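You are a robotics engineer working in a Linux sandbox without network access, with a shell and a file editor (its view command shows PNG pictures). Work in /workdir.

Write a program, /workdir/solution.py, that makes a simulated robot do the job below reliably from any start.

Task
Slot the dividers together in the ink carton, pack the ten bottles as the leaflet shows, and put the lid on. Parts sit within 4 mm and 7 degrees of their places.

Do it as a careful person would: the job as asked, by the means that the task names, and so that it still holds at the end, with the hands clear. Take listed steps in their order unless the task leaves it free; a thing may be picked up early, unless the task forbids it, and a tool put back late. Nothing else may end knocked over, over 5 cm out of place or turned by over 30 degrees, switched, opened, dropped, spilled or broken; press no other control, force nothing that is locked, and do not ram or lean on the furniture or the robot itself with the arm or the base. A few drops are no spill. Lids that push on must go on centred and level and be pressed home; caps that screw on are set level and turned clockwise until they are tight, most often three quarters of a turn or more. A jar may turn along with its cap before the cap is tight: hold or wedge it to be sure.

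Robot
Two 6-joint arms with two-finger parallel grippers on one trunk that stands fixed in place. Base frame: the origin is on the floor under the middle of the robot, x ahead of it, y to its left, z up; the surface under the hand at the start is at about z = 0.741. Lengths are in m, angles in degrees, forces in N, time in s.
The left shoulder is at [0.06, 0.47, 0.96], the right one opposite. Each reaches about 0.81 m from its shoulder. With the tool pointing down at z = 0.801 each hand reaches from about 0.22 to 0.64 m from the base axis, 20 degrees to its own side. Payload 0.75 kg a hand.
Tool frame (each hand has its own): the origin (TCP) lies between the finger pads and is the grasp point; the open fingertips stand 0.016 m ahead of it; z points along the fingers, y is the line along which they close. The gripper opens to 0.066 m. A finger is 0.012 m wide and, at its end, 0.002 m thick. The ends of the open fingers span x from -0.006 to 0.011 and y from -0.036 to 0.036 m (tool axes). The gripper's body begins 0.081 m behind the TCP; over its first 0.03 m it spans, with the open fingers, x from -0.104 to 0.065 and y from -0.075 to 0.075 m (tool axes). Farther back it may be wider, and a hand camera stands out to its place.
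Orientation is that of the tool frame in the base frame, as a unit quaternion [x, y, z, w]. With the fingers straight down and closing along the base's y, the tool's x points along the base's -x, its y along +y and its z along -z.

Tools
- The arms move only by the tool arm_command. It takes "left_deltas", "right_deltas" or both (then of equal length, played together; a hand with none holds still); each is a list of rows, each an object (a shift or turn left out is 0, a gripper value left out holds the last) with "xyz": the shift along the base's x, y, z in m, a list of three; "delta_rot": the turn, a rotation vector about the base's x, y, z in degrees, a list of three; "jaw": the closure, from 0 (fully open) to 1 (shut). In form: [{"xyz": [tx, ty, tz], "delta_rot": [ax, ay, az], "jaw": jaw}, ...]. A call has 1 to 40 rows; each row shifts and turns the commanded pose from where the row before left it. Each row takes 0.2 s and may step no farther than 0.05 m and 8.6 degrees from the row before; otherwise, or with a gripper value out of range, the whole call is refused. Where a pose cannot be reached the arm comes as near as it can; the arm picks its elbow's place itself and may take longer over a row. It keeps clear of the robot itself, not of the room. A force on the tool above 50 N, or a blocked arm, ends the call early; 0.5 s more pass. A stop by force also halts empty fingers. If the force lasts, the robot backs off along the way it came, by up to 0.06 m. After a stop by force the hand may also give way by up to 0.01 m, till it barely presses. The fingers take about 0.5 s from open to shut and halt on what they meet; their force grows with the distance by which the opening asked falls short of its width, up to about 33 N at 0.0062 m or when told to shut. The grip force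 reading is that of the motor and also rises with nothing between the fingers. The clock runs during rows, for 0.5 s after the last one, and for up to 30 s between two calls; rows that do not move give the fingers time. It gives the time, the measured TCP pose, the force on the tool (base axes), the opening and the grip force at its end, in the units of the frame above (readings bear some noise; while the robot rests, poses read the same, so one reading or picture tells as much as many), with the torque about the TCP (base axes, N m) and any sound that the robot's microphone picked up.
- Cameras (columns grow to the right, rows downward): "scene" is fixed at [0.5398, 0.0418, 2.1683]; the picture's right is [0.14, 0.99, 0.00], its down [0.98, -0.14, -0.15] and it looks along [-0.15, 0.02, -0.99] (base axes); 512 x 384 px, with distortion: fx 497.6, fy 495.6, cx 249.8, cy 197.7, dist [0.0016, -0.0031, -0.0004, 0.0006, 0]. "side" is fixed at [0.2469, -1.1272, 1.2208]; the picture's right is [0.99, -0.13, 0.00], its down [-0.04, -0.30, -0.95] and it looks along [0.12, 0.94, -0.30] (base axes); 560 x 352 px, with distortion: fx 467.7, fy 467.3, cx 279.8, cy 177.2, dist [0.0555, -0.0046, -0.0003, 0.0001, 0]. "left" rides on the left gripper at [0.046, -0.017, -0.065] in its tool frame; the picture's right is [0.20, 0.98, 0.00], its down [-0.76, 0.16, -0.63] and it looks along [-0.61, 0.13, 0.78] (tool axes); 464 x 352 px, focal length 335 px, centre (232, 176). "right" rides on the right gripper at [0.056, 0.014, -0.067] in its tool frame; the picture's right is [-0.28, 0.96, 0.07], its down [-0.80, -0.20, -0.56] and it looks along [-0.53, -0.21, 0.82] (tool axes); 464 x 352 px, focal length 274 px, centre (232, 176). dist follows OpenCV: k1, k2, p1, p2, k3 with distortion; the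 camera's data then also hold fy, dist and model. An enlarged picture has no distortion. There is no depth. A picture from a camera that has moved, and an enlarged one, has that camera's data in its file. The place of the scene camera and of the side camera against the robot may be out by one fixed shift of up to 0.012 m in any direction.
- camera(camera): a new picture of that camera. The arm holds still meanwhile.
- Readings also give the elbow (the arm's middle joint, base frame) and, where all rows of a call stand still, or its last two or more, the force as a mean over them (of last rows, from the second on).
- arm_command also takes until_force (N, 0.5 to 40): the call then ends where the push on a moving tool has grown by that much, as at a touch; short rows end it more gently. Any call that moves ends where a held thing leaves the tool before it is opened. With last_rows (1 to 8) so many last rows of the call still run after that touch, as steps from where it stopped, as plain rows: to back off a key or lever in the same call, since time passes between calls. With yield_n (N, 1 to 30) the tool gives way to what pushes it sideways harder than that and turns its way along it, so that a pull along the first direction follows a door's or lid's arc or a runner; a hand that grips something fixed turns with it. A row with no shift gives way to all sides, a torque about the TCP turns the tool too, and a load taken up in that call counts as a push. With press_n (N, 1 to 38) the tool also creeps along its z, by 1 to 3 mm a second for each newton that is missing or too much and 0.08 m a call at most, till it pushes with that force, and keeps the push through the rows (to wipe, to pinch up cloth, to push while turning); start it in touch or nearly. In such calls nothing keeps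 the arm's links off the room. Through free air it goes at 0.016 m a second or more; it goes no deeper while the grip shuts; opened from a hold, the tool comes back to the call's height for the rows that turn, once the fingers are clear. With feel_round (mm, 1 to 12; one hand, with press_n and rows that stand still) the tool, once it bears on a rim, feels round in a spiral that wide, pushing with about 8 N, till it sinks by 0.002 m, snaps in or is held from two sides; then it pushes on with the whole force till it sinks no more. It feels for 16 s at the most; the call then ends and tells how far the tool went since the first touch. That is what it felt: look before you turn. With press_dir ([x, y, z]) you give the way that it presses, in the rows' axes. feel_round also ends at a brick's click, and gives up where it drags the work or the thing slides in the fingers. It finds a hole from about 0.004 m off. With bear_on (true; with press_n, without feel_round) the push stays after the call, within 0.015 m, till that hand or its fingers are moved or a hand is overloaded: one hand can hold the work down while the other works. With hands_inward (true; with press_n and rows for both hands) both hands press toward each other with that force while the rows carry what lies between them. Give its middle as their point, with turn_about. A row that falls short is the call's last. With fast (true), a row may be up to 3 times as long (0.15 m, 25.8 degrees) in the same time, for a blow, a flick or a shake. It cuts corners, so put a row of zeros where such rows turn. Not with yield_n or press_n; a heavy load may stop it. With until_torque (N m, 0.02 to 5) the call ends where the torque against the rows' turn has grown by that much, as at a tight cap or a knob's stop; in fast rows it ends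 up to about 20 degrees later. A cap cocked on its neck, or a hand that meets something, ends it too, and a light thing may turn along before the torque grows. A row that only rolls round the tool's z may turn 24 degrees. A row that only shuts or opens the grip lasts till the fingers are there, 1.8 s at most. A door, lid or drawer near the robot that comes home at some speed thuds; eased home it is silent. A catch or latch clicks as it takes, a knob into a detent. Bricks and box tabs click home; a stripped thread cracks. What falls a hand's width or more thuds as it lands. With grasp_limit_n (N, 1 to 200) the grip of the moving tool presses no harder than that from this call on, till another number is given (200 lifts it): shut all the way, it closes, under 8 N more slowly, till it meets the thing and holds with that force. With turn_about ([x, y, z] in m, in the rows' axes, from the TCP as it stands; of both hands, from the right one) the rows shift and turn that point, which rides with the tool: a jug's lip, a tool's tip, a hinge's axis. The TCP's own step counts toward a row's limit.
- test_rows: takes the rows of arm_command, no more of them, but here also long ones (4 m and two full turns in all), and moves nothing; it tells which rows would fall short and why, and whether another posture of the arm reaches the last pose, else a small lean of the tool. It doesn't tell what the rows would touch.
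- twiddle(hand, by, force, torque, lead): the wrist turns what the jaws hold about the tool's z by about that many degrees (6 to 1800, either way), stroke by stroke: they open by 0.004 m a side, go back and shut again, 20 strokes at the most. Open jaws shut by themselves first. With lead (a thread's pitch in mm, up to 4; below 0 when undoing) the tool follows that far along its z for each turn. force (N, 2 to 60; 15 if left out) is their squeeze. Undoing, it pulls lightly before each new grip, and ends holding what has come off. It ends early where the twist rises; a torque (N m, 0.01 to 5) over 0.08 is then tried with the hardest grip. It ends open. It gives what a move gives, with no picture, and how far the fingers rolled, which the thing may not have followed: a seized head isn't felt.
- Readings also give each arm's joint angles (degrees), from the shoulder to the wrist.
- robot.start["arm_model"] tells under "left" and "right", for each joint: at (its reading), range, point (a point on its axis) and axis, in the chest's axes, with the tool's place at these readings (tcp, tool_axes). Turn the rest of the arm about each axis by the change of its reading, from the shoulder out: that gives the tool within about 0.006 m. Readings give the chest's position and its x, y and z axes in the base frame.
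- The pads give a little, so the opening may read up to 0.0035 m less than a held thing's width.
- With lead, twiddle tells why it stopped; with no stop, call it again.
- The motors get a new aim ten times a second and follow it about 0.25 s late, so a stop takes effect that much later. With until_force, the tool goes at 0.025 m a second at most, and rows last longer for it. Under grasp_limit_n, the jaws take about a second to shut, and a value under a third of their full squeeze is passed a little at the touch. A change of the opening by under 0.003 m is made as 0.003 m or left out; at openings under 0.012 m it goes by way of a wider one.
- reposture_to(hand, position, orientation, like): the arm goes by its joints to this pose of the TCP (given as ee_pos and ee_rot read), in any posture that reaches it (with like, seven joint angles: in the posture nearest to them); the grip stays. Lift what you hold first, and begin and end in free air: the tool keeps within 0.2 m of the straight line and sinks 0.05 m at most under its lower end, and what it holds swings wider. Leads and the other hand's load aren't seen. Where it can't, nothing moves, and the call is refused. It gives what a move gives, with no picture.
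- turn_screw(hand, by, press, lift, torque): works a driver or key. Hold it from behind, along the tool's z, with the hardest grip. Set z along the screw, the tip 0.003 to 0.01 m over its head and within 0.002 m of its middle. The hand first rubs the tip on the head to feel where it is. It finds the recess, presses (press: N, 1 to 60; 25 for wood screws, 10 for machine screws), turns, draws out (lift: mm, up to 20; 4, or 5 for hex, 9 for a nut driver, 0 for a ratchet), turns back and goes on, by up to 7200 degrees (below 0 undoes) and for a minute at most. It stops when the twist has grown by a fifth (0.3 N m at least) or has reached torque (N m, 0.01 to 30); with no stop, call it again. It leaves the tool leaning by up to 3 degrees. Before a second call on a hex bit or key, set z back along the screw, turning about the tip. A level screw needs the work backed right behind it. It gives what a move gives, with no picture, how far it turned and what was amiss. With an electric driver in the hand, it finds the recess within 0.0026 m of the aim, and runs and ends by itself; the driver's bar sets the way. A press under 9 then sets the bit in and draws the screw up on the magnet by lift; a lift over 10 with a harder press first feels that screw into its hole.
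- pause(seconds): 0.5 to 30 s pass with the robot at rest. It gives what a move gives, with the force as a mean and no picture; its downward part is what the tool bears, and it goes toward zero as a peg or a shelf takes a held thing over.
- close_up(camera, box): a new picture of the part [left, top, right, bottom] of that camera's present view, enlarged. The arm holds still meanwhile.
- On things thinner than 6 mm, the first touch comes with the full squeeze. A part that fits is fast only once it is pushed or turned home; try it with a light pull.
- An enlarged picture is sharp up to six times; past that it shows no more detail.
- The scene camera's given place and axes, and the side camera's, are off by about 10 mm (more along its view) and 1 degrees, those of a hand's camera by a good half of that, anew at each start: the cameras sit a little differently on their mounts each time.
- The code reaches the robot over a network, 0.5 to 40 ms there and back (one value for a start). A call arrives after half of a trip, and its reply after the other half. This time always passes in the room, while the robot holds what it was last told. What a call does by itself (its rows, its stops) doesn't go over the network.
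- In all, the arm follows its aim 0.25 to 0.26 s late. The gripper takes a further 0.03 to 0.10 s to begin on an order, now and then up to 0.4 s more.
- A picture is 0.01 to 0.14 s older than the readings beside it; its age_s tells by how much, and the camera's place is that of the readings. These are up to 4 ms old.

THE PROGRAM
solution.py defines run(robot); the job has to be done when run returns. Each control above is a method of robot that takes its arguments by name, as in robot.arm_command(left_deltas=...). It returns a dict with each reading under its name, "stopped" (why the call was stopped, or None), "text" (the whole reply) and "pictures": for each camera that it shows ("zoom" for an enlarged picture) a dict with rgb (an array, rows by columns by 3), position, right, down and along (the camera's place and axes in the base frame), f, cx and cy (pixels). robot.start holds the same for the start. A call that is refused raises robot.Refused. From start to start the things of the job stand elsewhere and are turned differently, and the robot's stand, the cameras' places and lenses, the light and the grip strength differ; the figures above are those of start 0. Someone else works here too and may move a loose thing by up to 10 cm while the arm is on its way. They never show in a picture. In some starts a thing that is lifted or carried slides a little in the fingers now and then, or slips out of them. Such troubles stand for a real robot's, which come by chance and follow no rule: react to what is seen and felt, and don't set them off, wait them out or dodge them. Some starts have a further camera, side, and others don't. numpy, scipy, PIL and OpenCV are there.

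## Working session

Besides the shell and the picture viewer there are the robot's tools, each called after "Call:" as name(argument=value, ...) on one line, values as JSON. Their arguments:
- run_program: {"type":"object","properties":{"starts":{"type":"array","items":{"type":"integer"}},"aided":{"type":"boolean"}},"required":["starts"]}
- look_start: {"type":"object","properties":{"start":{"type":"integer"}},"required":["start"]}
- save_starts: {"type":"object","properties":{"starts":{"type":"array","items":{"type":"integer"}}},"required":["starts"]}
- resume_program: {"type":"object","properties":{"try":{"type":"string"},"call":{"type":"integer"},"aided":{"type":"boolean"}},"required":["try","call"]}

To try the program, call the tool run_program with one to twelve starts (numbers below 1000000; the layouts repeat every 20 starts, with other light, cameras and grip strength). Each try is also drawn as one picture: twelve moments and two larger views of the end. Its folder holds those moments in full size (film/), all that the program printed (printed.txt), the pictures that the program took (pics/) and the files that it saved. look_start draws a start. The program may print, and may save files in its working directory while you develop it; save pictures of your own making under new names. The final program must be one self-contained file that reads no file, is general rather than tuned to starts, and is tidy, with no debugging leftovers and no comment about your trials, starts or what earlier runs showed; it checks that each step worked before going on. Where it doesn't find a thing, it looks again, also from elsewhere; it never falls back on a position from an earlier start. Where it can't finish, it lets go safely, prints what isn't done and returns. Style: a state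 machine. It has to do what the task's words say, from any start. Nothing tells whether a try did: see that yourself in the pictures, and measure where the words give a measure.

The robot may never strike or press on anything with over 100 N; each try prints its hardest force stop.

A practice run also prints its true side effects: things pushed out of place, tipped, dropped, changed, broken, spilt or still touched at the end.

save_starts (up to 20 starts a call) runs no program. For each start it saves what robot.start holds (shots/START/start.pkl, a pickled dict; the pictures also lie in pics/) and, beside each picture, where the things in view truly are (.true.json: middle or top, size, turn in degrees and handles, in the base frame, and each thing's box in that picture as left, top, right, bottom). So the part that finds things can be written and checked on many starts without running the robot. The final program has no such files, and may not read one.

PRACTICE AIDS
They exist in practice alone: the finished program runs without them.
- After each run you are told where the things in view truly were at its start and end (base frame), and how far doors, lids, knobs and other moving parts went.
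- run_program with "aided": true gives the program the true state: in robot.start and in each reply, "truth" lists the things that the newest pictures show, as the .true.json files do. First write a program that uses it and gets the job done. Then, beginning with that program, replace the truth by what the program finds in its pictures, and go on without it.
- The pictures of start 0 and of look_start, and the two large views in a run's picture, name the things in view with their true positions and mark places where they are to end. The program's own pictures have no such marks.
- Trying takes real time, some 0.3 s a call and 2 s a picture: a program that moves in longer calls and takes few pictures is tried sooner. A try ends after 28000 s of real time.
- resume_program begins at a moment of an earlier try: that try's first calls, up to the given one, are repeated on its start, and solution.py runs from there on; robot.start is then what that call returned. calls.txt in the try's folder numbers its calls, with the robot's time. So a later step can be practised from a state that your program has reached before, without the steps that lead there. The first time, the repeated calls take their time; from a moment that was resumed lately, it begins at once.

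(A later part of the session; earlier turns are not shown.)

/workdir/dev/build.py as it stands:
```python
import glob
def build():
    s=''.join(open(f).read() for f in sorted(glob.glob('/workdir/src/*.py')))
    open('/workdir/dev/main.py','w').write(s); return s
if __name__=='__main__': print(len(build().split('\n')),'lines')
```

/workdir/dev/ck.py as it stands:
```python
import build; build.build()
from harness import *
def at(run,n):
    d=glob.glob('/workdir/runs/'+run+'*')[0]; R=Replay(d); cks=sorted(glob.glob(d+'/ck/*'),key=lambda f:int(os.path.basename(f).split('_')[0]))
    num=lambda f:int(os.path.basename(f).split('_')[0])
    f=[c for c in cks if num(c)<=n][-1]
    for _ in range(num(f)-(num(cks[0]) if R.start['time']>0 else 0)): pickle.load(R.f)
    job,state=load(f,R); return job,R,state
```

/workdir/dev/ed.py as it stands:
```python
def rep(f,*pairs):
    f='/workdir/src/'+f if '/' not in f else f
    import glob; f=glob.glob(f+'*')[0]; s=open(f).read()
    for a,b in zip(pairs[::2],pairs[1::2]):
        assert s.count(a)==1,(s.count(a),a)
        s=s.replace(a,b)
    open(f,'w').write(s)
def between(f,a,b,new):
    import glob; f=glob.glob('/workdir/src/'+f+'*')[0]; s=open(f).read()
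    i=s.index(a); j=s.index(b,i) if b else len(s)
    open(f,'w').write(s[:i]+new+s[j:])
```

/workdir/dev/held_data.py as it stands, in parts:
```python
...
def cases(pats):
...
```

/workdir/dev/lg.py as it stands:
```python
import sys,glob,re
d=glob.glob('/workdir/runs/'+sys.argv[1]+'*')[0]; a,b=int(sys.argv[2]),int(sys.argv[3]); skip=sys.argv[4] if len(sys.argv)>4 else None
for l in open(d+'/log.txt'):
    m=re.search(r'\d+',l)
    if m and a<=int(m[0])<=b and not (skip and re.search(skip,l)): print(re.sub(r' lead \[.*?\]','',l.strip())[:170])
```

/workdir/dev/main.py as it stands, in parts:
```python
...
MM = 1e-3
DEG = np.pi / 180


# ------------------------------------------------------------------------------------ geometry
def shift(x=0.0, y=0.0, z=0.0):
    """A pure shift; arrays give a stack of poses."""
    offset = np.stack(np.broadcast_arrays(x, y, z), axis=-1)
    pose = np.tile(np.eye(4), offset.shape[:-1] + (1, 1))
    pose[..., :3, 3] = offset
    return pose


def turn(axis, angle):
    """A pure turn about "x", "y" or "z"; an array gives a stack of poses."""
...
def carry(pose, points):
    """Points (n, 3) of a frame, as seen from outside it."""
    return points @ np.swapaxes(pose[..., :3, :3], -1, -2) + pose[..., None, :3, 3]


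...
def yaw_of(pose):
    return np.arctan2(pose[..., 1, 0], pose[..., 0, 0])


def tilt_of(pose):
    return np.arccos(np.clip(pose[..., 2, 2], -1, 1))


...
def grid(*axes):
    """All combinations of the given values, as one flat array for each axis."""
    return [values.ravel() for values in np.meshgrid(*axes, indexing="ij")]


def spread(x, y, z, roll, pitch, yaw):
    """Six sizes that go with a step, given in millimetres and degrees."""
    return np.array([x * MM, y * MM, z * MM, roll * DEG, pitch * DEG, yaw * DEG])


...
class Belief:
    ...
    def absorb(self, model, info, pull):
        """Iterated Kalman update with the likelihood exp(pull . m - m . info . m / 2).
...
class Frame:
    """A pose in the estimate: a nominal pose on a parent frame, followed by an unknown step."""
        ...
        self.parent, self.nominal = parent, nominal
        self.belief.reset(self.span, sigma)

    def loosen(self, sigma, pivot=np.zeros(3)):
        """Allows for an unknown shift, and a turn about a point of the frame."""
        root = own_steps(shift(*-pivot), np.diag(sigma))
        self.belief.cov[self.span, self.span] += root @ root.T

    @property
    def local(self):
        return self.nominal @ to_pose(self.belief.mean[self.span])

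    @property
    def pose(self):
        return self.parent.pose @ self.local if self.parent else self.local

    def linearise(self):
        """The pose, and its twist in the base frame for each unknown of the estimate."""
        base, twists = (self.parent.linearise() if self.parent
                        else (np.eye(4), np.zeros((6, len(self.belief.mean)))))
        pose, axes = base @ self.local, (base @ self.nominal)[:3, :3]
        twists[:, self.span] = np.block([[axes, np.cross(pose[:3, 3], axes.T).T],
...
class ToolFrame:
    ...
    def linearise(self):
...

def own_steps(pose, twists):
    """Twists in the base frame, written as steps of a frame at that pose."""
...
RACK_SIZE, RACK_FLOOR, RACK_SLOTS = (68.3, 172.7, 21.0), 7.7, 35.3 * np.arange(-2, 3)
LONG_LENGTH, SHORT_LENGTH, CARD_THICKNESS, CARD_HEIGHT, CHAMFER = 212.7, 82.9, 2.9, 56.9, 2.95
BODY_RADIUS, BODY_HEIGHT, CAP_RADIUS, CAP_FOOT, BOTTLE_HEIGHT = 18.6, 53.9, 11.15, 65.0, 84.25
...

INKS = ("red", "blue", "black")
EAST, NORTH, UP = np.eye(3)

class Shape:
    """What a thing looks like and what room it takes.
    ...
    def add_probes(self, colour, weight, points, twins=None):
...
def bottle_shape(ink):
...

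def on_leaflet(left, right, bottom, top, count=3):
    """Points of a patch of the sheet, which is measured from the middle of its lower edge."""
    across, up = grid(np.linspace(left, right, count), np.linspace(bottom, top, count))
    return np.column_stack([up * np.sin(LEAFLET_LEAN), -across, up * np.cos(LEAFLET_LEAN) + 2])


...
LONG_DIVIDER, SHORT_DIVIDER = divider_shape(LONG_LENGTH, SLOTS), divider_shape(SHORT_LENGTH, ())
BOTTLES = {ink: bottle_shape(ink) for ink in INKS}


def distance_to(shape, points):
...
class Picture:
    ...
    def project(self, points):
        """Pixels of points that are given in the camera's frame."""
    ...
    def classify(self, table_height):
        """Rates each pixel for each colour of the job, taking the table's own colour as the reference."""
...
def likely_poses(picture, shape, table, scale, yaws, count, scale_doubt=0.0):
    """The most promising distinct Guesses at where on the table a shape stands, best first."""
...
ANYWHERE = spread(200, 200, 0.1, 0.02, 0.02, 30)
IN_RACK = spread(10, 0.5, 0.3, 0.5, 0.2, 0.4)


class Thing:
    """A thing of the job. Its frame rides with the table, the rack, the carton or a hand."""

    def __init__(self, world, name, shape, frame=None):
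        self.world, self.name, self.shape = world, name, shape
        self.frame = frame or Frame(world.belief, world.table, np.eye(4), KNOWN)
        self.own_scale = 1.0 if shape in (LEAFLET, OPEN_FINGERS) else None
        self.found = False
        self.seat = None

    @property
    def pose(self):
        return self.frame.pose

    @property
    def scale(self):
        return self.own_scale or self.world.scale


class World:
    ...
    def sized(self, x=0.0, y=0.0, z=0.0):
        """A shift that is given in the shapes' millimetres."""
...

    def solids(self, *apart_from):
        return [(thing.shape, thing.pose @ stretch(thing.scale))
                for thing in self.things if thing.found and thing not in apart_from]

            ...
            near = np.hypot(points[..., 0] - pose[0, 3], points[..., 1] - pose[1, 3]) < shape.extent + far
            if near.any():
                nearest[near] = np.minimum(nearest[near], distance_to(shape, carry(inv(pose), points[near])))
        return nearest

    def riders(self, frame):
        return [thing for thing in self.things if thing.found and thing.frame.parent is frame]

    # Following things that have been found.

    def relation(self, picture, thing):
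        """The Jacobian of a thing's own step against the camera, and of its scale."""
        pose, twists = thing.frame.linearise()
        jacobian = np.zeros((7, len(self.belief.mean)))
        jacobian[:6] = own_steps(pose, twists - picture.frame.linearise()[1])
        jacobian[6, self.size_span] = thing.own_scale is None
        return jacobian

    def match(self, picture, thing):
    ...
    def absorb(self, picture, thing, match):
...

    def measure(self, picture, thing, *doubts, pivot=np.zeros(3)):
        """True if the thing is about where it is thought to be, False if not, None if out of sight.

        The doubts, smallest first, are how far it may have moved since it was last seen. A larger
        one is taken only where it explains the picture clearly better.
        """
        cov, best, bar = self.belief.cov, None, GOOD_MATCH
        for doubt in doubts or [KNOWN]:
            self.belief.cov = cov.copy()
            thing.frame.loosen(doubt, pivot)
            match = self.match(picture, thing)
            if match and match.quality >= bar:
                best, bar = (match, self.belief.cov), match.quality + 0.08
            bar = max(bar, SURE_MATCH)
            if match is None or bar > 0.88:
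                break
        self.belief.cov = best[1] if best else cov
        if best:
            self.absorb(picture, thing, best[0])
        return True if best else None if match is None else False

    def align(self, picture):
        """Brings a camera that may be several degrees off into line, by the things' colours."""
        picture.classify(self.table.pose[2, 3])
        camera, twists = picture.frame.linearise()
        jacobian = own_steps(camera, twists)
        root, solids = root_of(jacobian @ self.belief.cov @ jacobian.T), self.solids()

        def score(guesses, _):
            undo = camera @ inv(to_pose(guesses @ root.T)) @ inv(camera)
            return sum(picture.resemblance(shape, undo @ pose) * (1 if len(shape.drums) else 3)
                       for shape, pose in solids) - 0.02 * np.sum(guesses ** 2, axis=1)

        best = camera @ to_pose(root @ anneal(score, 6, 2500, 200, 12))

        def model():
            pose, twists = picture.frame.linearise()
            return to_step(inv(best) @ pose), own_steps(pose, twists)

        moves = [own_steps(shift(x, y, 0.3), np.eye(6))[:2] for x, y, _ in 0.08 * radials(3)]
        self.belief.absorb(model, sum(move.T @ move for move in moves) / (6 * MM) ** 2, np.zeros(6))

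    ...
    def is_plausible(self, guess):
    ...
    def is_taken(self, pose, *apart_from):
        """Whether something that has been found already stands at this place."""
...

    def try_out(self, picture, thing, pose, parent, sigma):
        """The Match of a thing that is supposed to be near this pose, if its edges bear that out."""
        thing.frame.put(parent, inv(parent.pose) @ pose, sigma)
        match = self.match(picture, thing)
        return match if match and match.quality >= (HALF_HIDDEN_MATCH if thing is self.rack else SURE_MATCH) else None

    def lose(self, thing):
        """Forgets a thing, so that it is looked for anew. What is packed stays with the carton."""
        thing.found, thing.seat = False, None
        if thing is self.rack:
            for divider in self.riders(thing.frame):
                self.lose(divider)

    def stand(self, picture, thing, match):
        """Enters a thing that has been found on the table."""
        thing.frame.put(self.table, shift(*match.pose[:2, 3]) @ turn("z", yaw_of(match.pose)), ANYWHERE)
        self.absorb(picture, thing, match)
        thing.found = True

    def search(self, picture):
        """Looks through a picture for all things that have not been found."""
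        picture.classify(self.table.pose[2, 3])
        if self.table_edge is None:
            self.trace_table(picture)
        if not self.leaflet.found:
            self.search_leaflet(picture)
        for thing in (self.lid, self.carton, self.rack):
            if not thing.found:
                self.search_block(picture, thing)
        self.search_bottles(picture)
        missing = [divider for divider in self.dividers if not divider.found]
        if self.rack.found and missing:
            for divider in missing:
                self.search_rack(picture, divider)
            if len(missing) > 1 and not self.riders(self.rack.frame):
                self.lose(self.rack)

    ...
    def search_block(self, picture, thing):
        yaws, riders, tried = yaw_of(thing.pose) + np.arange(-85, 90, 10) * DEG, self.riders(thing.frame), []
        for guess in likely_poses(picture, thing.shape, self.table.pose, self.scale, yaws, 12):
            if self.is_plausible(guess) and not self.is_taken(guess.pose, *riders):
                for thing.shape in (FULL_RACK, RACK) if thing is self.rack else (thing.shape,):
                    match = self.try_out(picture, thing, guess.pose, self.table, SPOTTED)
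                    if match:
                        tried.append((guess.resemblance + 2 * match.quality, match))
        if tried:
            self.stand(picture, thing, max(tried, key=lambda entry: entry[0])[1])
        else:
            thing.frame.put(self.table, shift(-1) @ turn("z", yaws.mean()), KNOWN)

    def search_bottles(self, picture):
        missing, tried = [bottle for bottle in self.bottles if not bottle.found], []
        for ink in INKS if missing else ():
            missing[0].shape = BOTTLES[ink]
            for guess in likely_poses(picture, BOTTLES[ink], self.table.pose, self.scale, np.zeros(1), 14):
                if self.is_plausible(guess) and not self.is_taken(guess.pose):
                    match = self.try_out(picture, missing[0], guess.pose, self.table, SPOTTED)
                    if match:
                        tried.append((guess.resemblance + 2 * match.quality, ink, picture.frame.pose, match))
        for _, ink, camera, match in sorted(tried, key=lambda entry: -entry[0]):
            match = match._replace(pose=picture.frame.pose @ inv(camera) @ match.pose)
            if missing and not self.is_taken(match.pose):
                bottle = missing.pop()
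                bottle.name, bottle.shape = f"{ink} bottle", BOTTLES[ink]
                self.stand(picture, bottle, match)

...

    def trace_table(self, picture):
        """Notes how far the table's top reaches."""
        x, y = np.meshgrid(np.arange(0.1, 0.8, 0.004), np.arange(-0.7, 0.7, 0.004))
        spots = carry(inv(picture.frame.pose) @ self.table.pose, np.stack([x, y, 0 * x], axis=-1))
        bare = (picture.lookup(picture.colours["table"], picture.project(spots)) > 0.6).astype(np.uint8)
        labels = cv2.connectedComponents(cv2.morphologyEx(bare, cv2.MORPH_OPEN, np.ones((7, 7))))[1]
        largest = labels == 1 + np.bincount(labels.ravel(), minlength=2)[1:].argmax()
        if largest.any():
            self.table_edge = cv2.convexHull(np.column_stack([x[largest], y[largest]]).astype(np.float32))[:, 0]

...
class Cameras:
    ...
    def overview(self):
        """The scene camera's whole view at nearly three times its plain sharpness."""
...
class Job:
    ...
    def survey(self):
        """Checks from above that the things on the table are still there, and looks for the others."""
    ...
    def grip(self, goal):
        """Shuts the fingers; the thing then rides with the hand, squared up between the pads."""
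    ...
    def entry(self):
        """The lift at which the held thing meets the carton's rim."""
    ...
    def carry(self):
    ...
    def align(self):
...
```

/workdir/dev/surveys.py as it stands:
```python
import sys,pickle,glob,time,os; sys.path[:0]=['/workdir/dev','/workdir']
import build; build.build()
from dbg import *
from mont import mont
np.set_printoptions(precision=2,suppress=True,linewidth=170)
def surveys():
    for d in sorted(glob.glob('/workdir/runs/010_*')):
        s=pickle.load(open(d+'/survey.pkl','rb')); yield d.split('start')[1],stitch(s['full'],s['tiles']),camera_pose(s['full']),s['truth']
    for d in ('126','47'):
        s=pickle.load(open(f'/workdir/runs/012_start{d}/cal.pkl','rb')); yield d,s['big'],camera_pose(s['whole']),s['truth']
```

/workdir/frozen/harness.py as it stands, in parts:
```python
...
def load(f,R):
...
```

```bash
cd /workdir/dev && python3 lg.py 023_start214 136 146 'bottle|lid|rack'; python3 tr.py 023_start214 136 225 long carton | cut -c1-150 | head -30; python3 lg.py 023_start214 146 265 'mv|see' | cut -c1-140 | head -24
```

```text
mv 136 l [352.4 39.8 838.7] off [1.3 -0.5 2.2 -0.2 -0.1 0] +++--+ gap 1.5 F [1.5 -2.5 3.4]
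mv 137 l [352.4 39.5 825] off [1.3 -0.7 3.5 -0.3 0 -0.2] +++--+ gap 1.5 F [2.3 -3 3.5]
mv 138 l [352.3 39.6 807.6] off [1.2 -0.7 2.9 -0.6 -0.2 0.1] +++--+ gap 1.5 F [2.9 -3.8 4]
138 t222 LOWER>stand_up est [-0.3 -1.7 14.8 -0.4 0.4 0.1] true-est [2 0.3 1.3] tilt 0
mv 139 l [352.7 39.3 796.4] off [1.6 -0.9 2.1 -0.5 -0.1 -0.1] +++--+ gap 1.5 F [2.2 -3.9 5.1]
mv 140 l [352.2 39.6 795] off [1.1 -0.6 2.2 -0.6 -0.1 -0.1] +++--+ gap 1.5 F [3.1 -5.7 2.9]
mv 141 l [350.6 41.5 791.1] off [-0.5 1.2 -1.7 0 0.3 -0.1] +++--+ gap 13.7 F [-7.3 8 1.9]
see 142 carton q0.88 n58 [0 -0.1 -0.2 0 0 0.2] sd [3.1 0.1 0.1 0.1 0.1 0.3]
see 142 long divider q0.70 n367 [0.3 2.5 0.3 0.4 0.3 -0.1] sd [0.6 0.3 0.5 0.3 0.3 0.1]
142 t227 STAND_UP>release est [0.7 -1.2 0.3 -0.2 -0.1 -0.3] true-est [0.4 -0.6 -0.2] tilt 0
mv 143 l [351.9 41.2 791.1] off [0.8 1 -1.7 -0.2 -0.1 -0.2] +++--+ gap 27.7 F [2 -3.3 2.3]
mv 144 l [352.3 42.4 822.4] off [-0.4 -0.5 1.3 0.1 -0.1 0] +--+++ gap 27.7 F [-1.5 1.9 -5.2]
mv 145 l [353.7 43.8 862.3] off [0.4 -0.8 0 -0.3 -0.1 0.2] +--++- gap 65.7 F [-0.7 1 -5.9]
145 t230 RELEASE>verify
see 146 carton q0.85 n369 [-0.4 0 0 0 0 -0.1] sd [0.3 0.1 0.2 0.1 0.1 0.1]
see 146 long divider q0.74 n410 [-0.6 4.9 0.5 3.9 -0.2 -0.2] sd [0.6 0.2 0.9 0.3 0.5 0.1]
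146 t230 VERIFY>choose est [0.6 -4.8 0.5 -3.9 0.2 -0.2] true-est [0.3 1.2 -0.3] tilt 0
146 t230 CHOOSE>choose_first_short
146 t230 CHOOSE_FIRST_SHORT>inspect left short divider cost 0.7 at [321.9 304.1] -> seat [-62.6 0 -90] q [-60.9 47.1 67.9 -4.9 66.1 -28.5] tilt 0
136 [('ink cart', [347, 41, 768], 0), ('long div', [349, 42, 815], 0)] 
137 [('ink cart', [347, 41, 768], 0), ('long div', [349, 41, 802], 0)] 
138 [('ink cart', [347, 41, 768], 0), ('long div', [349, 42, 785], 0)] 
139 [('ink cart', [347, 41, 768], 0), ('long div', [349, 41, 773], 0)] 
140 [('ink cart', [347, 41, 768], 0), ('long div', [349, 41, 772], 0)] 
141 [('ink cart', [347, 41, 768], 0), ('long div', [349, 41, 769], 0)] 
163 [('ink cart', [347, 41, 768], 0), ('long div', [349, 41, 769], 1)] 
164 [('ink cart', [347, 42, 768], 0), ('long div', [349, 41, 769], 0)] 
165 [('ink cart', [347, 42, 768], 0), ('long div', [347, 42, 769], 5)] 
166 [('ink cart', [347, 42, 768], 0), ('long div', [348, 42, 769], 3)] 
167 [('ink cart', [347, 42, 768], 0), ('long div', [348, 42, 769], 2)] 
191 [('ink cart', [348, 41, 769], 1), ('long div', [349, 41, 770], 1)] 
192 [('ink cart', [348, 41, 768], 0), ('long div', [349, 41, 769], 0)] 
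193 [('ink cart', [349, 41, 768], 0), ('long div', [349, 41, 769], 2)] 
194 [('ink cart', [350, 40, 768], 0), ('long div', [349, 40, 769], 3)] 
195 [('ink cart', [350, 40, 768], 0), ('long div', [350, 40, 769], 3)] 
196 [('ink cart', [347, 44, 768], 0), ('long div', [347, 45, 769], 0)] 
207 [('ink cart', [348, 44, 769], 1), ('long div', [348, 45, 770], 1)] 
208 [('ink cart', [350, 43, 772], 5), ('long div', [350, 43, 773], 5)] 
209 [('ink cart', [351, 42, 771], 5), ('long div', [352, 42, 772], 7)] 
210 [('ink cart', [355, 38, 768], 0), ('long div', [356, 38, 769], 3)] 
211 [('ink cart', [352, 42, 768], 0), ('long div', [353, 42, 769], 2)] 
218 [('ink cart', [352, 42, 769], 1), ('long div', [353, 41, 770], 2)] 
219 [('ink cart', [355, 40, 772], 5), ('long div', [355, 40, 773], 7)] 
220 [('ink cart', [355, 39, 770], 3), ('long div', [356, 39, 771], 5)] 
221 [('ink cart', [358, 37, 768], 0), ('long div', [359, 37, 769], 2)] 
222 [('ink cart', [357, 38, 768], 0), ('long div', [358, 38, 769], 1)] 
146 t230 VERIFY>choose est [0.6 -4.8 0.5 -3.9 0.2 -0.2] true-est [0.3 1.2 -0.3] tilt 0
146 t230 CHOOSE>choose_first_short
146 t230 CHOOSE_FIRST_SHORT>inspect left short divider cost 0.7 at [321.9 304.1] -> seat [-62.6 0 -90] q [-60.9 47.1 67.9 -4.9 66.1 -28.5] t
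148 t234 INSPECT>grasp
155 t243 GRASP>carry
156 t246 CARRY>align
161 t249 ALIGN>lower est [-0.1 0.1 61.1 0.1 0 -0.4] true-est [0.9 -0.2 -1] tilt 0
166 t256 LOWER>release est [0.1 -0.2 1.1 -0.3 0.1 0.1] true-est [-0.2 -0.6 -1] tilt 0
169 t259 RELEASE>verify
170 t259 VERIFY>choose est [0.2 0.3 1.1 0 0.2 0] true-est [-0.4 -1 -1] tilt 0
170 t259 CHOOSE>inspect left short divider cost 0.9 at [377.7 340] -> seat [62.6 0 -90] q [-49.9 32.2 97.4 0.7 42.4 -21.4] tilt 10
172 t263 INSPECT>grasp
179 t271 GRASP>carry
180 t274 CARRY>align
189 t280 ALIGN>lower est [0.2 0.3 59.5 -0.1 -0.1 -0.1] true-est [-0.5 -0.9 -0.4] tilt 0
195 t287 LOWER>back_off est [-0.9 -4.3 8.4 -1 0.7 0.3] true-est [0.2 3.2 -0.3] tilt 2
196 t290 BACK_OFF>align
206 t297 ALIGN>lower est [0.3 -0.3 59.1 -0.1 0.2 0.1] true-est [0.1 -0.7 -1] tilt 0
210 t302 LOWER>back_off est [-3.6 -6.5 38.4 -2.3 0.7 -0.3] true-est [2.7 8.5 5.8] tilt 16
211 t304 BACK_OFF>align
217 t309 ALIGN>lower est [0.1 -0.6 59.4 -0.3 0.1 0] true-est [-0.2 1.2 -1.3] tilt 4
221 t315 LOWER>back_off est [-2.4 -6.6 41 -2 0.6 -0.3] true-est [1.6 9.5 3.1] tilt 14
222 t317 BACK_OFF>align
PRINT 223 Setback: the short divider does not sit in the fingers as it should.
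```

```bash
cd /workdir && awk '$1=="mv" && $2>=181 && $2<=221' runs/023_start214/log.txt | sed 's/ gap [0-9.]*//; s/^ *mv //' | cut -c1-140
```

```text
182 l [367.5 102.6 880.8] off [0.6 -2.3 2.3 -0.3 -0.3 0.1] lead [0.1 0.6 0.3 -0.4 -1 -0.1] -++--- F [1.8 -2.4 5]
183 l [367 104.2 865.7] off [0.1 -0.7 0.2 0 0 0] lead [0.3 0.5 0.5 -0.3 -1.1 0.2] +++--+ F [1.2 -2.8 4.4]
185 l [367.6 106.3 853.3] off [0.6 1.2 -0.1 -0.1 0 -0.2] lead [0.1 0.6 0.2 0.1 -0.8 -0.2] ++++-+ F [2.1 -2.9 4.6]
186 l [367.3 106.3 852.5] off [0.2 0.8 -0.9 0.2 0.1 -0.1] lead [-0.1 0.5 0.2 0.1 -0.9 -0.7] -+++-- F [0.1 0.3 2.7]
187 l [365.7 105.4 851.5] off [-1.3 -0.1 -1.1 0.2 -0.1 0.4] lead [0.1 0.6 0 -0.3 -0.8 0.2] -+++-- F [-1.2 3 2.9]
188 l [365.4 104.8 851.4] off [-1.2 -0.5 -0.2 0 0.1 -0.1] lead [0.4 0.6 0 -0.5 -0.8 0.5] +++--+ F [0.1 -1.1 4.4]
189 l [366.6 105.5 851.3] off [0.1 0.3 -0.2 0.2 0.1 -0.1] lead [0.4 0.5 0.1 -0.5 -1.1 0.3] +++--+ F [-2 1.1 3.9]
190 l [366.8 104.6 842.6] off [-0.2 -0.5 -0.8 0 0.4 0.2] lead [0.4 0.4 0.4 -0.2 -1.4 0.1] +++--- F [-0.6 0.3 3.8]
191 l [368.2 104.1 838.9] off [1.2 -1 3.5 -0.5 0 0.2] lead [0.3 0.9 0.4 -0.1 -1.3 -0.1] +++--- F [0.7 -1.6 6.5]
192 l [367.8 104.9 821.5] off [0.8 -0.2 1.1 -0.5 0 -0.1] lead [0.2 0.9 -0.1 0.2 -0.7 -0.5] ++++-- F [2.1 -1.7 5.1]
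193 l [368.6 103.7 813] off [1.6 -1.4 9.3 -0.9 -0.4 0.3] lead [0.3 1.8 0.1 0.1 -1.3 0] ++++-- F [-2.6 2.2 16]
194 l [369.4 103.4 800.3] off [2.4 -1.7 9.6 -0.9 -0.4 0.4] lead [0.2 1.8 0.2 0.2 -1.3 -0.1] ++++-- F [-1.3 1.1 18.2]
195 l [369.6 103.2 799.9] off [2.6 -1.9 12.1 -1.1 -0.5 0.3] lead [0.2 2.1 0.1 0.1 -1.4 -0.1] ++++-- F [-4.7 4 17.6]
196 l [367.5 106.7 883.8] off [0.5 1.6 -9.6 1 0.9 0.3] lead [0.2 -1.8 -0.2 -0.4 -1 0.4] +---++ F [-1.3 2.4 -6]
198 l [367.3 104.1 878.7] off [0.3 -1 0.3 -0.2 -0.1 -0.2] lead [0.1 0.6 0.6 -0.4 -1.4 0.1] -++--+ F [2.3 -2.2 4.3]
199 l [366.6 105.5 863.6] off [-0.4 0.4 -1.8 0.2 0.1 0.2] lead [0.1 0.5 0.5 -0.2 -1.3 0.1] -+++-- F [0.7 -1.7 5.1]
201 l [366.2 106.9 853.5] off [0.2 -1.1 0.1 0 -0.1 -0.4] lead [0.3 0.4 0.7 -0.1 -1.3 -0.2] ++++-- F [1.4 -0.8 2.9]
202 l [365.2 108.7 851.4] off [-0.9 1 -2.1 0.1 0.1 0.1] lead [0.3 0.3 0.3 -0.2 -0.5 -0.1] +++++- F [2.2 -2.7 3]
203 l [364.7 109.4 850.9] off [-1.1 1.2 -0.5 0.3 0.2 0] lead [0.3 0.4 0.2 -0.1 -1.2 -0.1] ++++-- F [-2.5 2.8 2.3]
204 l [365.7 109 850.8] off [0 0.6 -0.2 0.2 0 0.3] lead [0.4 0.3 0.2 -0.3 -1.4 0.3] ++++-- F [-3.3 3.9 3.3]
205 l [365.6 107.4 850.6] off [-0.3 -0.9 -0.2 -0.3 0.3 -0.3] lead [0.3 0.3 0.3 0 -1.3 0] +++--+ F [-2.5 2.5 2.9]
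206 l [366.5 108.3 850.8] off [0.5 0.2 0.2 0 -0.1 0.1] lead [0.2 0.4 0.3 0.1 -0.8 -0.2] +++++- F [-2.4 2.6 1.6]
207 l [368.6 106.8 847.3] off [2.6 -1.2 3.8 -0.3 -0.7 0.2] lead [0.1 0.7 0.5 -0.4 -1.1 0.4] -+++-- F [1.7 -0.2 6.8]
208 l [370.4 104.8 844.1] off [4.4 -3.2 8.6 -0.9 -1.3 0.1] lead [0.1 1.2 0.7 -0.5 -0.9 0.4] -+++-- F [2.6 -2.9 8.1]
209 l [367.9 105.4 835.5] off [1.9 -2.6 15.1 -1 -1.2 0] lead [0.2 2.3 0.3 -0.3 -1.6 0.2] -+++-- F [-4.9 4.6 21.3]
210 l [368.7 103.3 829.4] off [2.7 -4.7 25.6 -1.7 -1.7 -0.3] lead [0.2 3.6 0.3 -0.1 -2 -0.2] -+++-- F [-7.7 7.7 36.2]
211 l [366.6 107 895.4] off [0.5 -1 2 0.2 -0.2 -0.1] lead [0.2 -1.9 0.1 -0.4 -1.3 0.3] ----++ F [-1.7 1.6 -6.9]
213 l [366.8 107.8 878.3] off [1.1 0 0 -0.3 -0.2 -0.1] lead [0.2 0.5 0.6 -0.3 -1.3 0] +++--+ F [1.1 -2.8 4.7]
214 l [366.9 107.6 865] off [1.2 -0.3 -0.3 -0.1 0.2 0.2] lead [-0.1 0.3 0.9 0.1 -1.5 -0.3] -+++-- F [3.6 -2.2 4]
216 l [369.7 106.4 847.4] off [-2.6 1.6 -2.4 0.1 0.2 0] lead [0.2 0.5 -0.5 -0.1 -0.6 0] ++--++ F [-10.2 9.9 -0.3]
217 l [371.9 105.3 847.4] off [0.4 -0.1 0 0 0.1 0] lead [0.1 0.4 -0.4 0.2 -1.1 0] ++-+-+ F [-9.6 9 0.7]
218 l [373.2 104.6 841.7] off [1 -0.2 1.9 -0.1 -0.3 -0.1] lead [0.1 0.7 -0.4 0.1 -1.1 0] ++-+-+ F [-8.8 8.5 3.4]
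219 l [375.8 103.2 837.9] off [3.5 -1.6 6.1 -0.6 -1 -0.1] lead [0.1 1.1 0.5 -0.1 -0.9 0] ++++-+ F [3.3 -2.8 8.6]
220 l [374.1 103 834.1] off [1.9 -1.8 17.4 -0.7 -1 -0.2] lead [0.2 2.4 0.5 -0.1 -2.1 0.1] ++++-+ F [-5.9 5 23]
221 l [374.8 101.2 828.5] off [2.6 -3.6 28.3 -1.5 -1.5 -0.3] lead [0.2 3.8 0.4 0 -2.4 -0.1] ++++-+ F [-7.5 8.5 36.2]
```

```bash
cd /workdir/dev && export OMP_NUM_THREADS=1 && cat > t_held2.py <<'E'
from held_data import *
import collections
E=collections.defaultdict(list)
Ds=(GRIPPED,spread(1.5,.15,2,.3,2,.25),spread(4,.1,5,.3,8,.25))
for s,n,job,p,err,tilt in cases(['023_start206','023_start207','023_start21[023]']):
    m=job.move; t=m.thing; w=job.world
    if t.name=='lid': continue
    mean,cov=w.belief.mean.copy(),w.belief.cov.copy()
    for k,D in enumerate(Ds):
        w.belief.mean,w.belief.cov=mean.copy(),cov.copy(); t.frame.put(m.arm.tool,t.frame.nominal,KNOWN); t.frame.loosen(D,m.grip[:3,3]); M=w.match(p,t); w.absorb(p,t,M)
        E[t.name.split()[-1],k].append(np.r_[err(),tilt_of(t.pose)/DEG-tilt,M.quality*10])
for k,v in E.items(): v=np.array(v); print(k,len(v),'mean',v.mean(0),'sd',v.std(0),'minq',np.sort(v[:,4])[:4])
E
time python3 t_held2.py; ls /workdir/runs | tr '\n' ' '; grep -n "PRINT" /workdir/runs/023_start205/log.txt | cut -c1-150 | head
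```

```text
('divider', 0) 26 mean [-0.3 -0.1  0.1 -0.1  8.0] sd [0.7 0.4 0.6 0.3 0.8] minq [5.9 6.0 6.8 7.0]
('divider', 1) 26 mean [-0.5 -0.1  0.6 -0.0  8.0] sd [0.7 0.4 0.6 0.4 0.8] minq [5.9 6.0 6.9 7.1]
('divider', 2) 26 mean [-0.5 -0.1  0.8 -0.0  8.0] sd [0.7 0.4 0.7 0.4 0.8] minq [5.8 6.0 6.8 7.2]
('bottle', 0) 52 mean [0.2 0.0 0.1 0.1 8.6] sd [0.8 0.9 0.5 0.3 0.5] minq [6.7 7.0 7.4 8.1]
('bottle', 1) 52 mean [0.2 0.0 0.2 0.1 8.6] sd [0.8 0.9 0.5 0.4 0.4] minq [6.8 7.0 7.6 8.1]
('bottle', 2) 52 mean [0.2 0.0 0.2 0.1 8.6] sd [0.8 0.9 0.5 0.4 0.4] minq [6.9 7.0 7.7 8.1]
002_start0 003_start13 004_start0 005_start0 005_start3 006_start0 006_start113 006_start22 006_start47 007_start22 007_start47 008_start47 009_start47 010_start100 010_start101 010_start102 010_start103 010_start105 010_start108 010_start109 010_start111 010_start114 010_start116 010_start117 010_start119 011_start47 012_start101 012_start114 012_start126 012_start47 013_start101 014_start101 015_start101 016_start101 017_start101 018_start101 019_start102 019_start113 020_start102 020_start103 020_start113 021_start113 022_start113 023_start200 023_start204 023_start205 023_start206 023_start207 023_start208 023_start209 023_start210 023_start211 023_start212 023_start213 023_start214 128:PRINT 77 Setback: the long divider does not sit in the fingers as it should.
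1279:PRINT 881 Setback: the right arm stopped: stopped in row 4 (right hand): the held thing left the tool; the commanded pose is now the measured one
1306:PRINT 914 Setback: not found: blue bottle.
1397:PRINT 975 Setback: no blue bottle is within reach.
2056:PRINT 1454 Setback: the blue bottle is not in the fingers.
2948:PRINT 2104 Setback: the right arm stopped: stopped in row 4 (right hand): the held thing left the tool; the commanded pose is now the measured on
3834:PRINT 2748 Setback: the right arm stopped: stopped in row 4 (right hand): the held thing left the tool; the commanded pose is now the measured on
3836:PRINT 2748 Not done, not in place: black bottle, black bottle, red bottle, red bottle, red bottle, red bottle, blue bottle, red bottle, lid.
real	0m8.353s
user	0m7.841s
sys	0m0.397s
```

```bash
cd /workdir/dev && export OMP_NUM_THREADS=1 && ls ../runs/023_start205/ck | grep -E 'survey|seek' | tr '\n' ' '; ls ../runs/0{19,20}_start102/ck | grep -E 'survey|seek' | tr '\n' ' '; cat > t_f0.py <<'E'
from ck import *
ims=[]
for run in ('023_start205','020_start102','019_start102'):
  for f in sorted(glob.glob('/workdir/runs/'+run+'/ck/*survey.pkl')):
    n=int(os.path.basename(f).split('_')[0])
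    if n<50: continue
    job,R,state=at(run,n)
    try: job.use(None); p=job.cameras.overview()
    except Done: continue
    for u in R.truth:
        if 'bottle' in u['name'] and u['tilt']>20:
            print(run,n,u['centre'],u['tilt']); c=p.project(carry(inv(p.frame.pose),np.array([u['centre']])))[0].astype(int)
            ims.append(cv2.resize(p.rgb[c[1]-80:c[1]+80,c[0]-80:c[0]+80,::-1].clip(0,255).astype('u1'),None,fx=2,fy=2,interpolation=cv2.INTER_CUBIC))
cv2.imwrite('/workdir/v/f.png',np.hstack(ims))
E
python3 t_f0.py
```

```text
000_0.0_survey.pkl 042_120.0_seek.pkl 078_176.6_survey.pkl 089_182.4_seek.pkl 1456_1783.9_survey.pkl 1467_1789.1_seek.pkl 2106_2505.7_survey.pkl 2117_2510.9_seek.pkl 882_1128.0_survey.pkl 893_1133.2_seek.pkl 925_1176.2_seek.pkl 976_1247.0_survey.pkl 987_1252.4_seek.pkl 000_0.0_survey.pkl 000_0.0_survey.pkl 043_123.1_seek.pkl 363_529.0_survey.pkl 374_534.4_seek.pkl 406_573.8_seek.pkl 438_612.8_seek.pkl 023_start205 1456 [0.513, -0.259, 0.75] 90
023_start205 2106 [0.529, -0.259, 0.75] 90
023_start205 882 [0.516, -0.253, 0.75] 90
023_start205 976 [0.516, -0.253, 0.75] 90
020_start102 363 [0.291, 0.196, 0.761] 90
```

View /workdir/v/f.png

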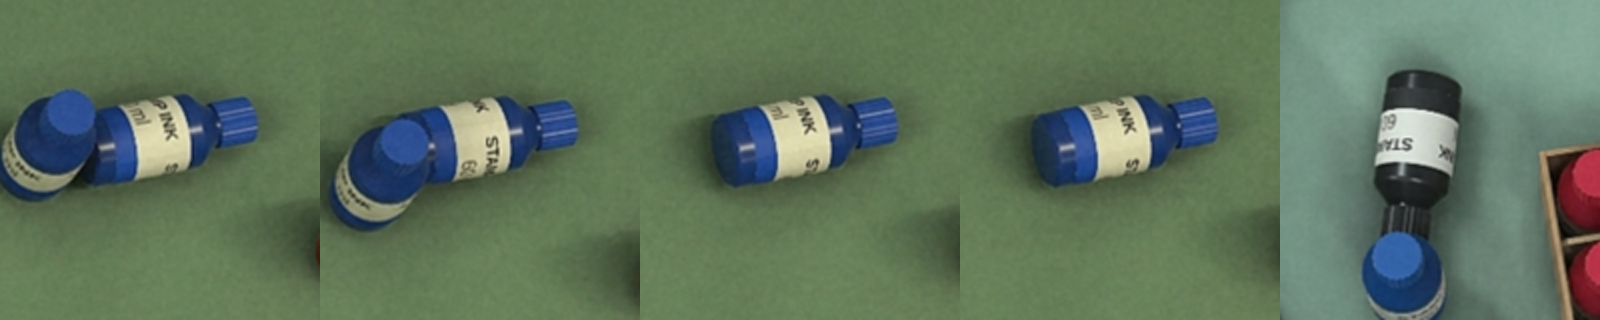

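```bash
cd /workdir && cp -r src src_023 && cd dev && cat > e1.py <<'E'
from ed import *
rep('10','''    def loosen(self, sigma, pivot=np.zeros(3)):
        """Allows for an unknown shift, and a turn about a point of the frame."""
        root = own_steps(shift(*-pivot), np.diag(sigma))
        self.belief.cov[self.span, self.span] += root @ root.T
''','''    def loosen(self, sigma):
        """Allows for a further unknown step."""
        self.belief.cov[self.span, self.span] += np.diag(np.square(sigma))
''','''DEG = np.pi / 180
''','''DEG = np.pi / 180
IDENTITY = np.eye(4)
''','''def tilt_of(pose):''','''def on_ground(pose):
    """The level pose at height zero with the same place and yaw."""
    return shift(*pose[:2, 3]) @ turn("z", yaw_of(pose))


def tilt_of(pose):''')
rep('20','212.7, 82.9, 2.9, 56.9','212.7, 82.9, 2.85, 56.9','''def on_leaflet(''','''def fallen_bottle_shape(ink):
    """Only the probes, for a bottle that lies along x with the middle of its body over the origin."""
    def upper_side(lengths, radius):
        along, angle = grid(np.subtract(lengths, BODY_HEIGHT / 2), np.array([-35, 0, 35]) * DEG)
        return np.column_stack([along, radius * np.sin(angle), BODY_RADIUS + radius * np.cos(angle)])

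    shape, label = Shape(), upper_side((24, 30, 37, 43), BODY_RADIUS)
    shape.add_probes(ink, 0.4, upper_side((5, 14, 51), BODY_RADIUS))
    shape.add_probes(ink, 0.3, upper_side((60, 70, 80), CAP_RADIUS))
    shape.add_probes("white", 0.3, label)
    shape.add_probes(ink, -0.5, label)
    shape.add_probes("table", -0.5, label)
    return shape


def on_leaflet(''','''BOTTLES = {ink: bottle_shape(ink) for ink in INKS}
''','''BOTTLES = {ink: bottle_shape(ink) for ink in INKS}
FALLEN_BOTTLES = {ink: fallen_bottle_shape(ink) for ink in INKS}
''')
rep('40','''    """A thing of the job. Its frame rides with the table, the rack, the carton or a hand."""
''','''    """A thing of the job. Its frame rides with the table, the rack, the carton or a hand.

    The anchor is where that frame lies in the thing: at its foot, under its side or in the grip.
    """
''','''        self.found = False
        self.seat = None

    @property
    def pose(self):
        return self.frame.pose
''','''        self.anchor, self.found, self.seat = IDENTITY, False, None

    def put(self, parent, local, sigma, anchor=IDENTITY):
        self.frame.put(parent, local @ anchor, sigma)
        self.anchor = anchor

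    @property
    def local(self):
        return self.frame.local @ inv(self.anchor)

    @property
    def pose(self):
        return self.frame.pose @ inv(self.anchor)

    @property
    def is_lying(self):
        return tilt_of(self.pose) > 60 * DEG
''','Frame(world.belief, world.table, np.eye(4), KNOWN)','Frame(world.belief, world.table, IDENTITY, KNOWN)',
'''        pose, twists = thing.frame.linearise()
        jacobian = np.zeros((7, len(self.belief.mean)))
        jacobian[:6] = own_steps(pose, twists - picture.frame.linearise()[1])
''','''        jacobian = np.zeros((7, len(self.belief.mean)))
        jacobian[:6] = own_steps(thing.pose, thing.frame.linearise()[1] - picture.frame.linearise()[1])
''','''    # Following things that have been found.
''','''    def holder_of(self, thing):
        """What stands on the table with the thing in it; else the thing itself."""
        return next((holder for holder in (self.carton, self.rack) if thing.frame.parent is holder.frame), thing)

    # Following things that have been found.
''')
between('40','    def measure(self','    def align(self','''    def measure(self, picture, thing, *doubts):
        """The quality of a thing's match where it is thought to be: 0 if it is not there, None if out of sight.

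        The doubts, smallest first, are how far it may have moved since it was last seen. A larger
        one is taken only where it explains the picture clearly better.
        """
        cov, best, bar = self.belief.cov, None, GOOD_MATCH
        for doubt in doubts or [KNOWN]:
            self.belief.cov = cov.copy()
            thing.frame.loosen(doubt)
            match = self.match(picture, thing)
            if match and match.quality >= bar:
                best, bar = (match, self.belief.cov), match.quality + 0.08
            bar = max(bar, SURE_MATCH)
            if match is None or bar > 0.88:
                break
        self.belief.cov = best[1] if best else cov
        if best:
            self.absorb(picture, thing, best[0])
        return best[0].quality if best else None if match is None else 0

    def measure_with_contents(self, picture, holder):
        """Measures a thing on the table and what stands in it; gives the outcome for each."""
        seen = {holder: self.measure(picture, holder, NUDGED, SHOVED)}
        for thing in self.riders(holder.frame):
            seen[thing] = self.measure(picture, thing, JOGGED, *[4 * JOGGED] * (seen[holder] != 0))
        return seen

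    def measure_afresh(self, picture, thing, parent, places, sigma, anchor=IDENTITY):
        """Puts a thing near that one of the places on a parent frame which the picture bears out best.

        The first place is the likeliest, and the thing is left there if none fits. Gives what measure gives.
        """
        best, bar = None, GOOD_MATCH
        for place in places:
            thing.put(parent, place, sigma, anchor)
            match = self.match(picture, thing)
            if match and match.quality >= bar:
                best, bar = (match, place), match.quality + 0.05
            if bar > 0.75:
                break
        thing.put(parent, best[1] if best else places[0], sigma, anchor)
        if best:
            self.absorb(picture, thing, best[0])
        return best[0].quality if best else None if match is None else 0

    def learn_camera(self, picture):
        """Corrects a hand's camera by the things near it, provided that they agree on where it is."""
        def distance(thing):
            return norm((thing.pose - picture.frame.pose)[:3, 3]) - thing.shape.extent

        picture.classify(self.table.pose[2, 3])
        near = sorted((thing for thing in self.things if thing.found and len(thing.shape.edges)
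                       and distance(thing) < 0.4), key=distance)
        belief = self.belief
        outcomes = [(GOOD_MATCH, belief.mean, belief.cov)]
        for attempt in range(8):
            belief.mean, belief.cov = outcomes[0][1].copy(), outcomes[0][2].copy()
            self.align(picture)
            qualities = [self.measure(picture, thing) for thing in near]
            agreement = np.mean([GOOD_MATCH] + [quality for quality in qualities if quality is not None])
            outcomes.append((agreement, belief.mean, belief.cov))
            if agreement > 0.72 - 0.02 * attempt:
                break
            RANDOM.shuffle(near)
        agreement, belief.mean, belief.cov = max(outcomes, key=lambda outcome: outcome[0])
        return agreement > GOOD_MATCH

''')
rep('40','''by the things' colours."""
        picture.classify(self.table.pose[2, 3])
''','''by the things' colours."""
''','''IN_RACK = spread(10, 0.5, 0.3, 0.5, 0.2, 0.4)
''','''IN_RACK = spread(10, 0.5, 0.3, 0.5, 0.2, 0.4)
NUDGED = spread(1.5, 1.5, 0, 0, 0, 0.8)
SHOVED = spread(7, 7, 0, 0, 0, 4)
JOGGED = spread(0.6, 0.5, 0.1, 1, 0.1, 0.7)
''','''    def try_out(self, picture, thing, pose, parent, sigma):''','''    def try_out(self, picture, thing, pose, parent, sigma, anchor=IDENTITY):''',
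'''        thing.frame.put(parent, inv(parent.pose) @ pose, sigma)
''','''        thing.put(parent, inv(parent.pose) @ pose @ inv(anchor), sigma, anchor)
''','''        """The Match of a thing that is supposed to be near this pose, if''','''        """The Match of a thing whose anchor is supposed to be near this pose, if''',
'''        thing.found, thing.seat = False, None
''','''        thing.found, thing.seat = False, None
        thing.put(self.table, on_ground(thing.pose), KNOWN)
''','''    def stand(self, picture, thing, match):''','''    def stand(self, picture, thing, match, anchor=IDENTITY):''',
'''        thing.frame.put(self.table, shift(*match.pose[:2, 3]) @ turn("z", yaw_of(match.pose)), ANYWHERE)
''','''        thing.put(self.table, on_ground(match.pose @ anchor) @ inv(anchor), ANYWHERE, anchor)
''','''        self.search_bottles(picture)
''','''        self.search_bottles(picture, BOTTLES, np.zeros(1), IDENTITY)
        self.search_bottles(picture, FALLEN_BOTTLES, np.arange(0, 360, 15) * DEG, self.bottle_side)
''','''    def solids(self''','''    @property
    def bottle_side(self):
        """The anchor of a bottle that lies on the table."""
        return self.sized(BODY_RADIUS, 0, BODY_HEIGHT / 2) @ turn("y", -np.pi / 2)

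    def solids(self''','thing.frame.put(self.table, shift(-1) @','thing.put(self.table, shift(-1) @')
between('40','    def search_bottles','    def trace_table','''    def search_bottles(self, picture, looks, yaws, anchor):
        missing, tried = [bottle for bottle in self.bottles if not bottle.found], []
        for ink in INKS if missing else ():
            missing[0].shape = BOTTLES[ink]
            for guess in likely_poses(picture, looks[ink], self.table.pose, self.scale, yaws, 14):
                if self.is_plausible(guess) and not self.is_taken(guess.pose):
                    match = self.try_out(picture, missing[0], guess.pose, self.table, SPOTTED, anchor)
                    if match:
                        tried.append((guess.resemblance + 2 * match.quality, ink, picture.frame.pose, match))
        for _, ink, camera, match in sorted(tried, key=lambda entry: -entry[0]):
            match = match._replace(pose=picture.frame.pose @ inv(camera) @ match.pose)
            if len(self.bottles_of(ink)) < STOCK[ink] and not self.is_taken(match.pose @ anchor):
                bottle = missing.pop()
                bottle.name, bottle.shape = f"{ink} bottle", BOTTLES[ink]
                self.stand(picture, bottle, match, anchor)

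    def search_rack(self, picture, divider):
        slots = [slot for slot in self.rack.pose @ self.sized(0, RACK_SLOTS, RACK_FLOOR)
                 if all(abs((inv(slot) @ other.pose)[1, 3]) > 0.01 for other in self.riders(self.rack.frame))]
        tried = [(self.try_out(picture, divider, pose, self.rack.frame, IN_RACK), pose)
                 for slot in slots for pose in slot @ turn("x", np.array([0, -5, 5]) * DEG)]
        tried = [entry for entry in tried if entry[0]]
        if tried:
            match, pose = max(tried, key=lambda entry: entry[0].quality - tilt_of(entry[1]))
            divider.put(self.rack.frame, inv(self.rack.pose) @ pose, IN_RACK)
            self.absorb(picture, divider, match)
            divider.found = True

''')
rep('40','''    def holder_of(self''','''    def bottles_of(self, ink):
        return [bottle for bottle in self.bottles if bottle.found and bottle.shape is BOTTLES[ink]]

    def holder_of(self''')
rep('20','''INKS = ("red", "blue", "black")
''','''STOCK = {"red": 4, "blue": 4, "black": 2}
INKS = tuple(STOCK)
''')
E
python3 e1.py; grep -h "SURVEY" ../runs/0{10,23}_*/log.txt 2>/dev/null | grep -o "\['[a-z]*', '[a-z]*', '[a-z]*'\]$" | sort | uniq -c; python3 - <<'E'
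import json,glob,collections
f=sorted(glob.glob('/workdir/shots/*/pics/*scene*.true.json')+glob.glob('/workdir/shots/*/*scene*.true.json'))
print(len(f)); d=json.load(open(f[0])); print(str(d)[:600])
E
cat t_detect.py | head -30
```

```text
     21 ['blue', 'black', 'red']
     18 ['red', 'black', 'blue']
20
{'time_s': 0.0, 'things': [{'name': 'ink carton', 'centre': [0.364, 0.111, 0.773], 'size': [0.221, 0.091, 0.063], 'yaw': 127.0, 'tilt': 0, 'foot_top_z': [0.741, 0.804], 'box': [230, 172, 297, 250]}, {'name': 'long divider', 'centre': [0.363, 0.404, 0.778], 'size': [0.214, 0.003, 0.057], 'yaw': 99.0, 'tilt': 0, 'foot_top_z': [0.749, 0.806], 'box': [335, 181, 412, 208]}, {'name': 'short divider', 'centre': [0.223, 0.381, 0.778], 'size': [0.083, 0.003, 0.057], 'yaw': 99.0, 'tilt': 0, 'foot_top_z': [0.749, 0.806], 'box': [341, 141, 372, 156]}, {'name': 'short divider', 'centre': [0.254, 0.407, 0.7
from surveys import *
to=World.try_out; log=[]
def t2(s,p,t,pose,*a):
    m=to(s,p,t,pose,*a); r=p.resemblance(t.shape,pose@stretch(s.scale)) if t.shape.probes else 0
    q=m or s.match(p,t); log.append((t.shape,r,q.quality if q else 0,inv(p.frame.pose)@(q.pose if q else pose))); return m
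World.try_out=t2
for n,big,C,truth in surveys():
    w=World(); log.clear()
    t=time.time(); p=Picture(big,Frame(w.belief,None,C,spread(12,12,20,1,1,1))); w.search(p)
    N,E=compare(w,truth); good={}; bad=[]
    for sh,r,q,P in log:
        c=[t for t in w.things if t.found and t.shape is sh and norm((inv(p.frame.pose)@t.pose)[:3,3]/(inv(p.frame.pose)@t.pose)[2,3]-P[:3,3]/P[2,3])<.008]
        if c: good[c[0]]=max(good.get(c[0],(0,0)),(round(float(q),2),round(float(r),2)))
        else: bad.append((round(float(q),2),round(float(r),2),[k for k,v in {**BOTTLES,**vars(main)}.items() if v is sh][0]))
    print(n,'%.1fs'%(time.time()-t),[t.name for t in w.things if not t.found],'err',norm(E,axis=1).max().round(1),w.read_leaflet(p),'minq',min((v,t.name) for t,v in good.items()),'minr',min((v[1],t.name) for t,v in good.items() if v[1]),'false',max(bad))
```

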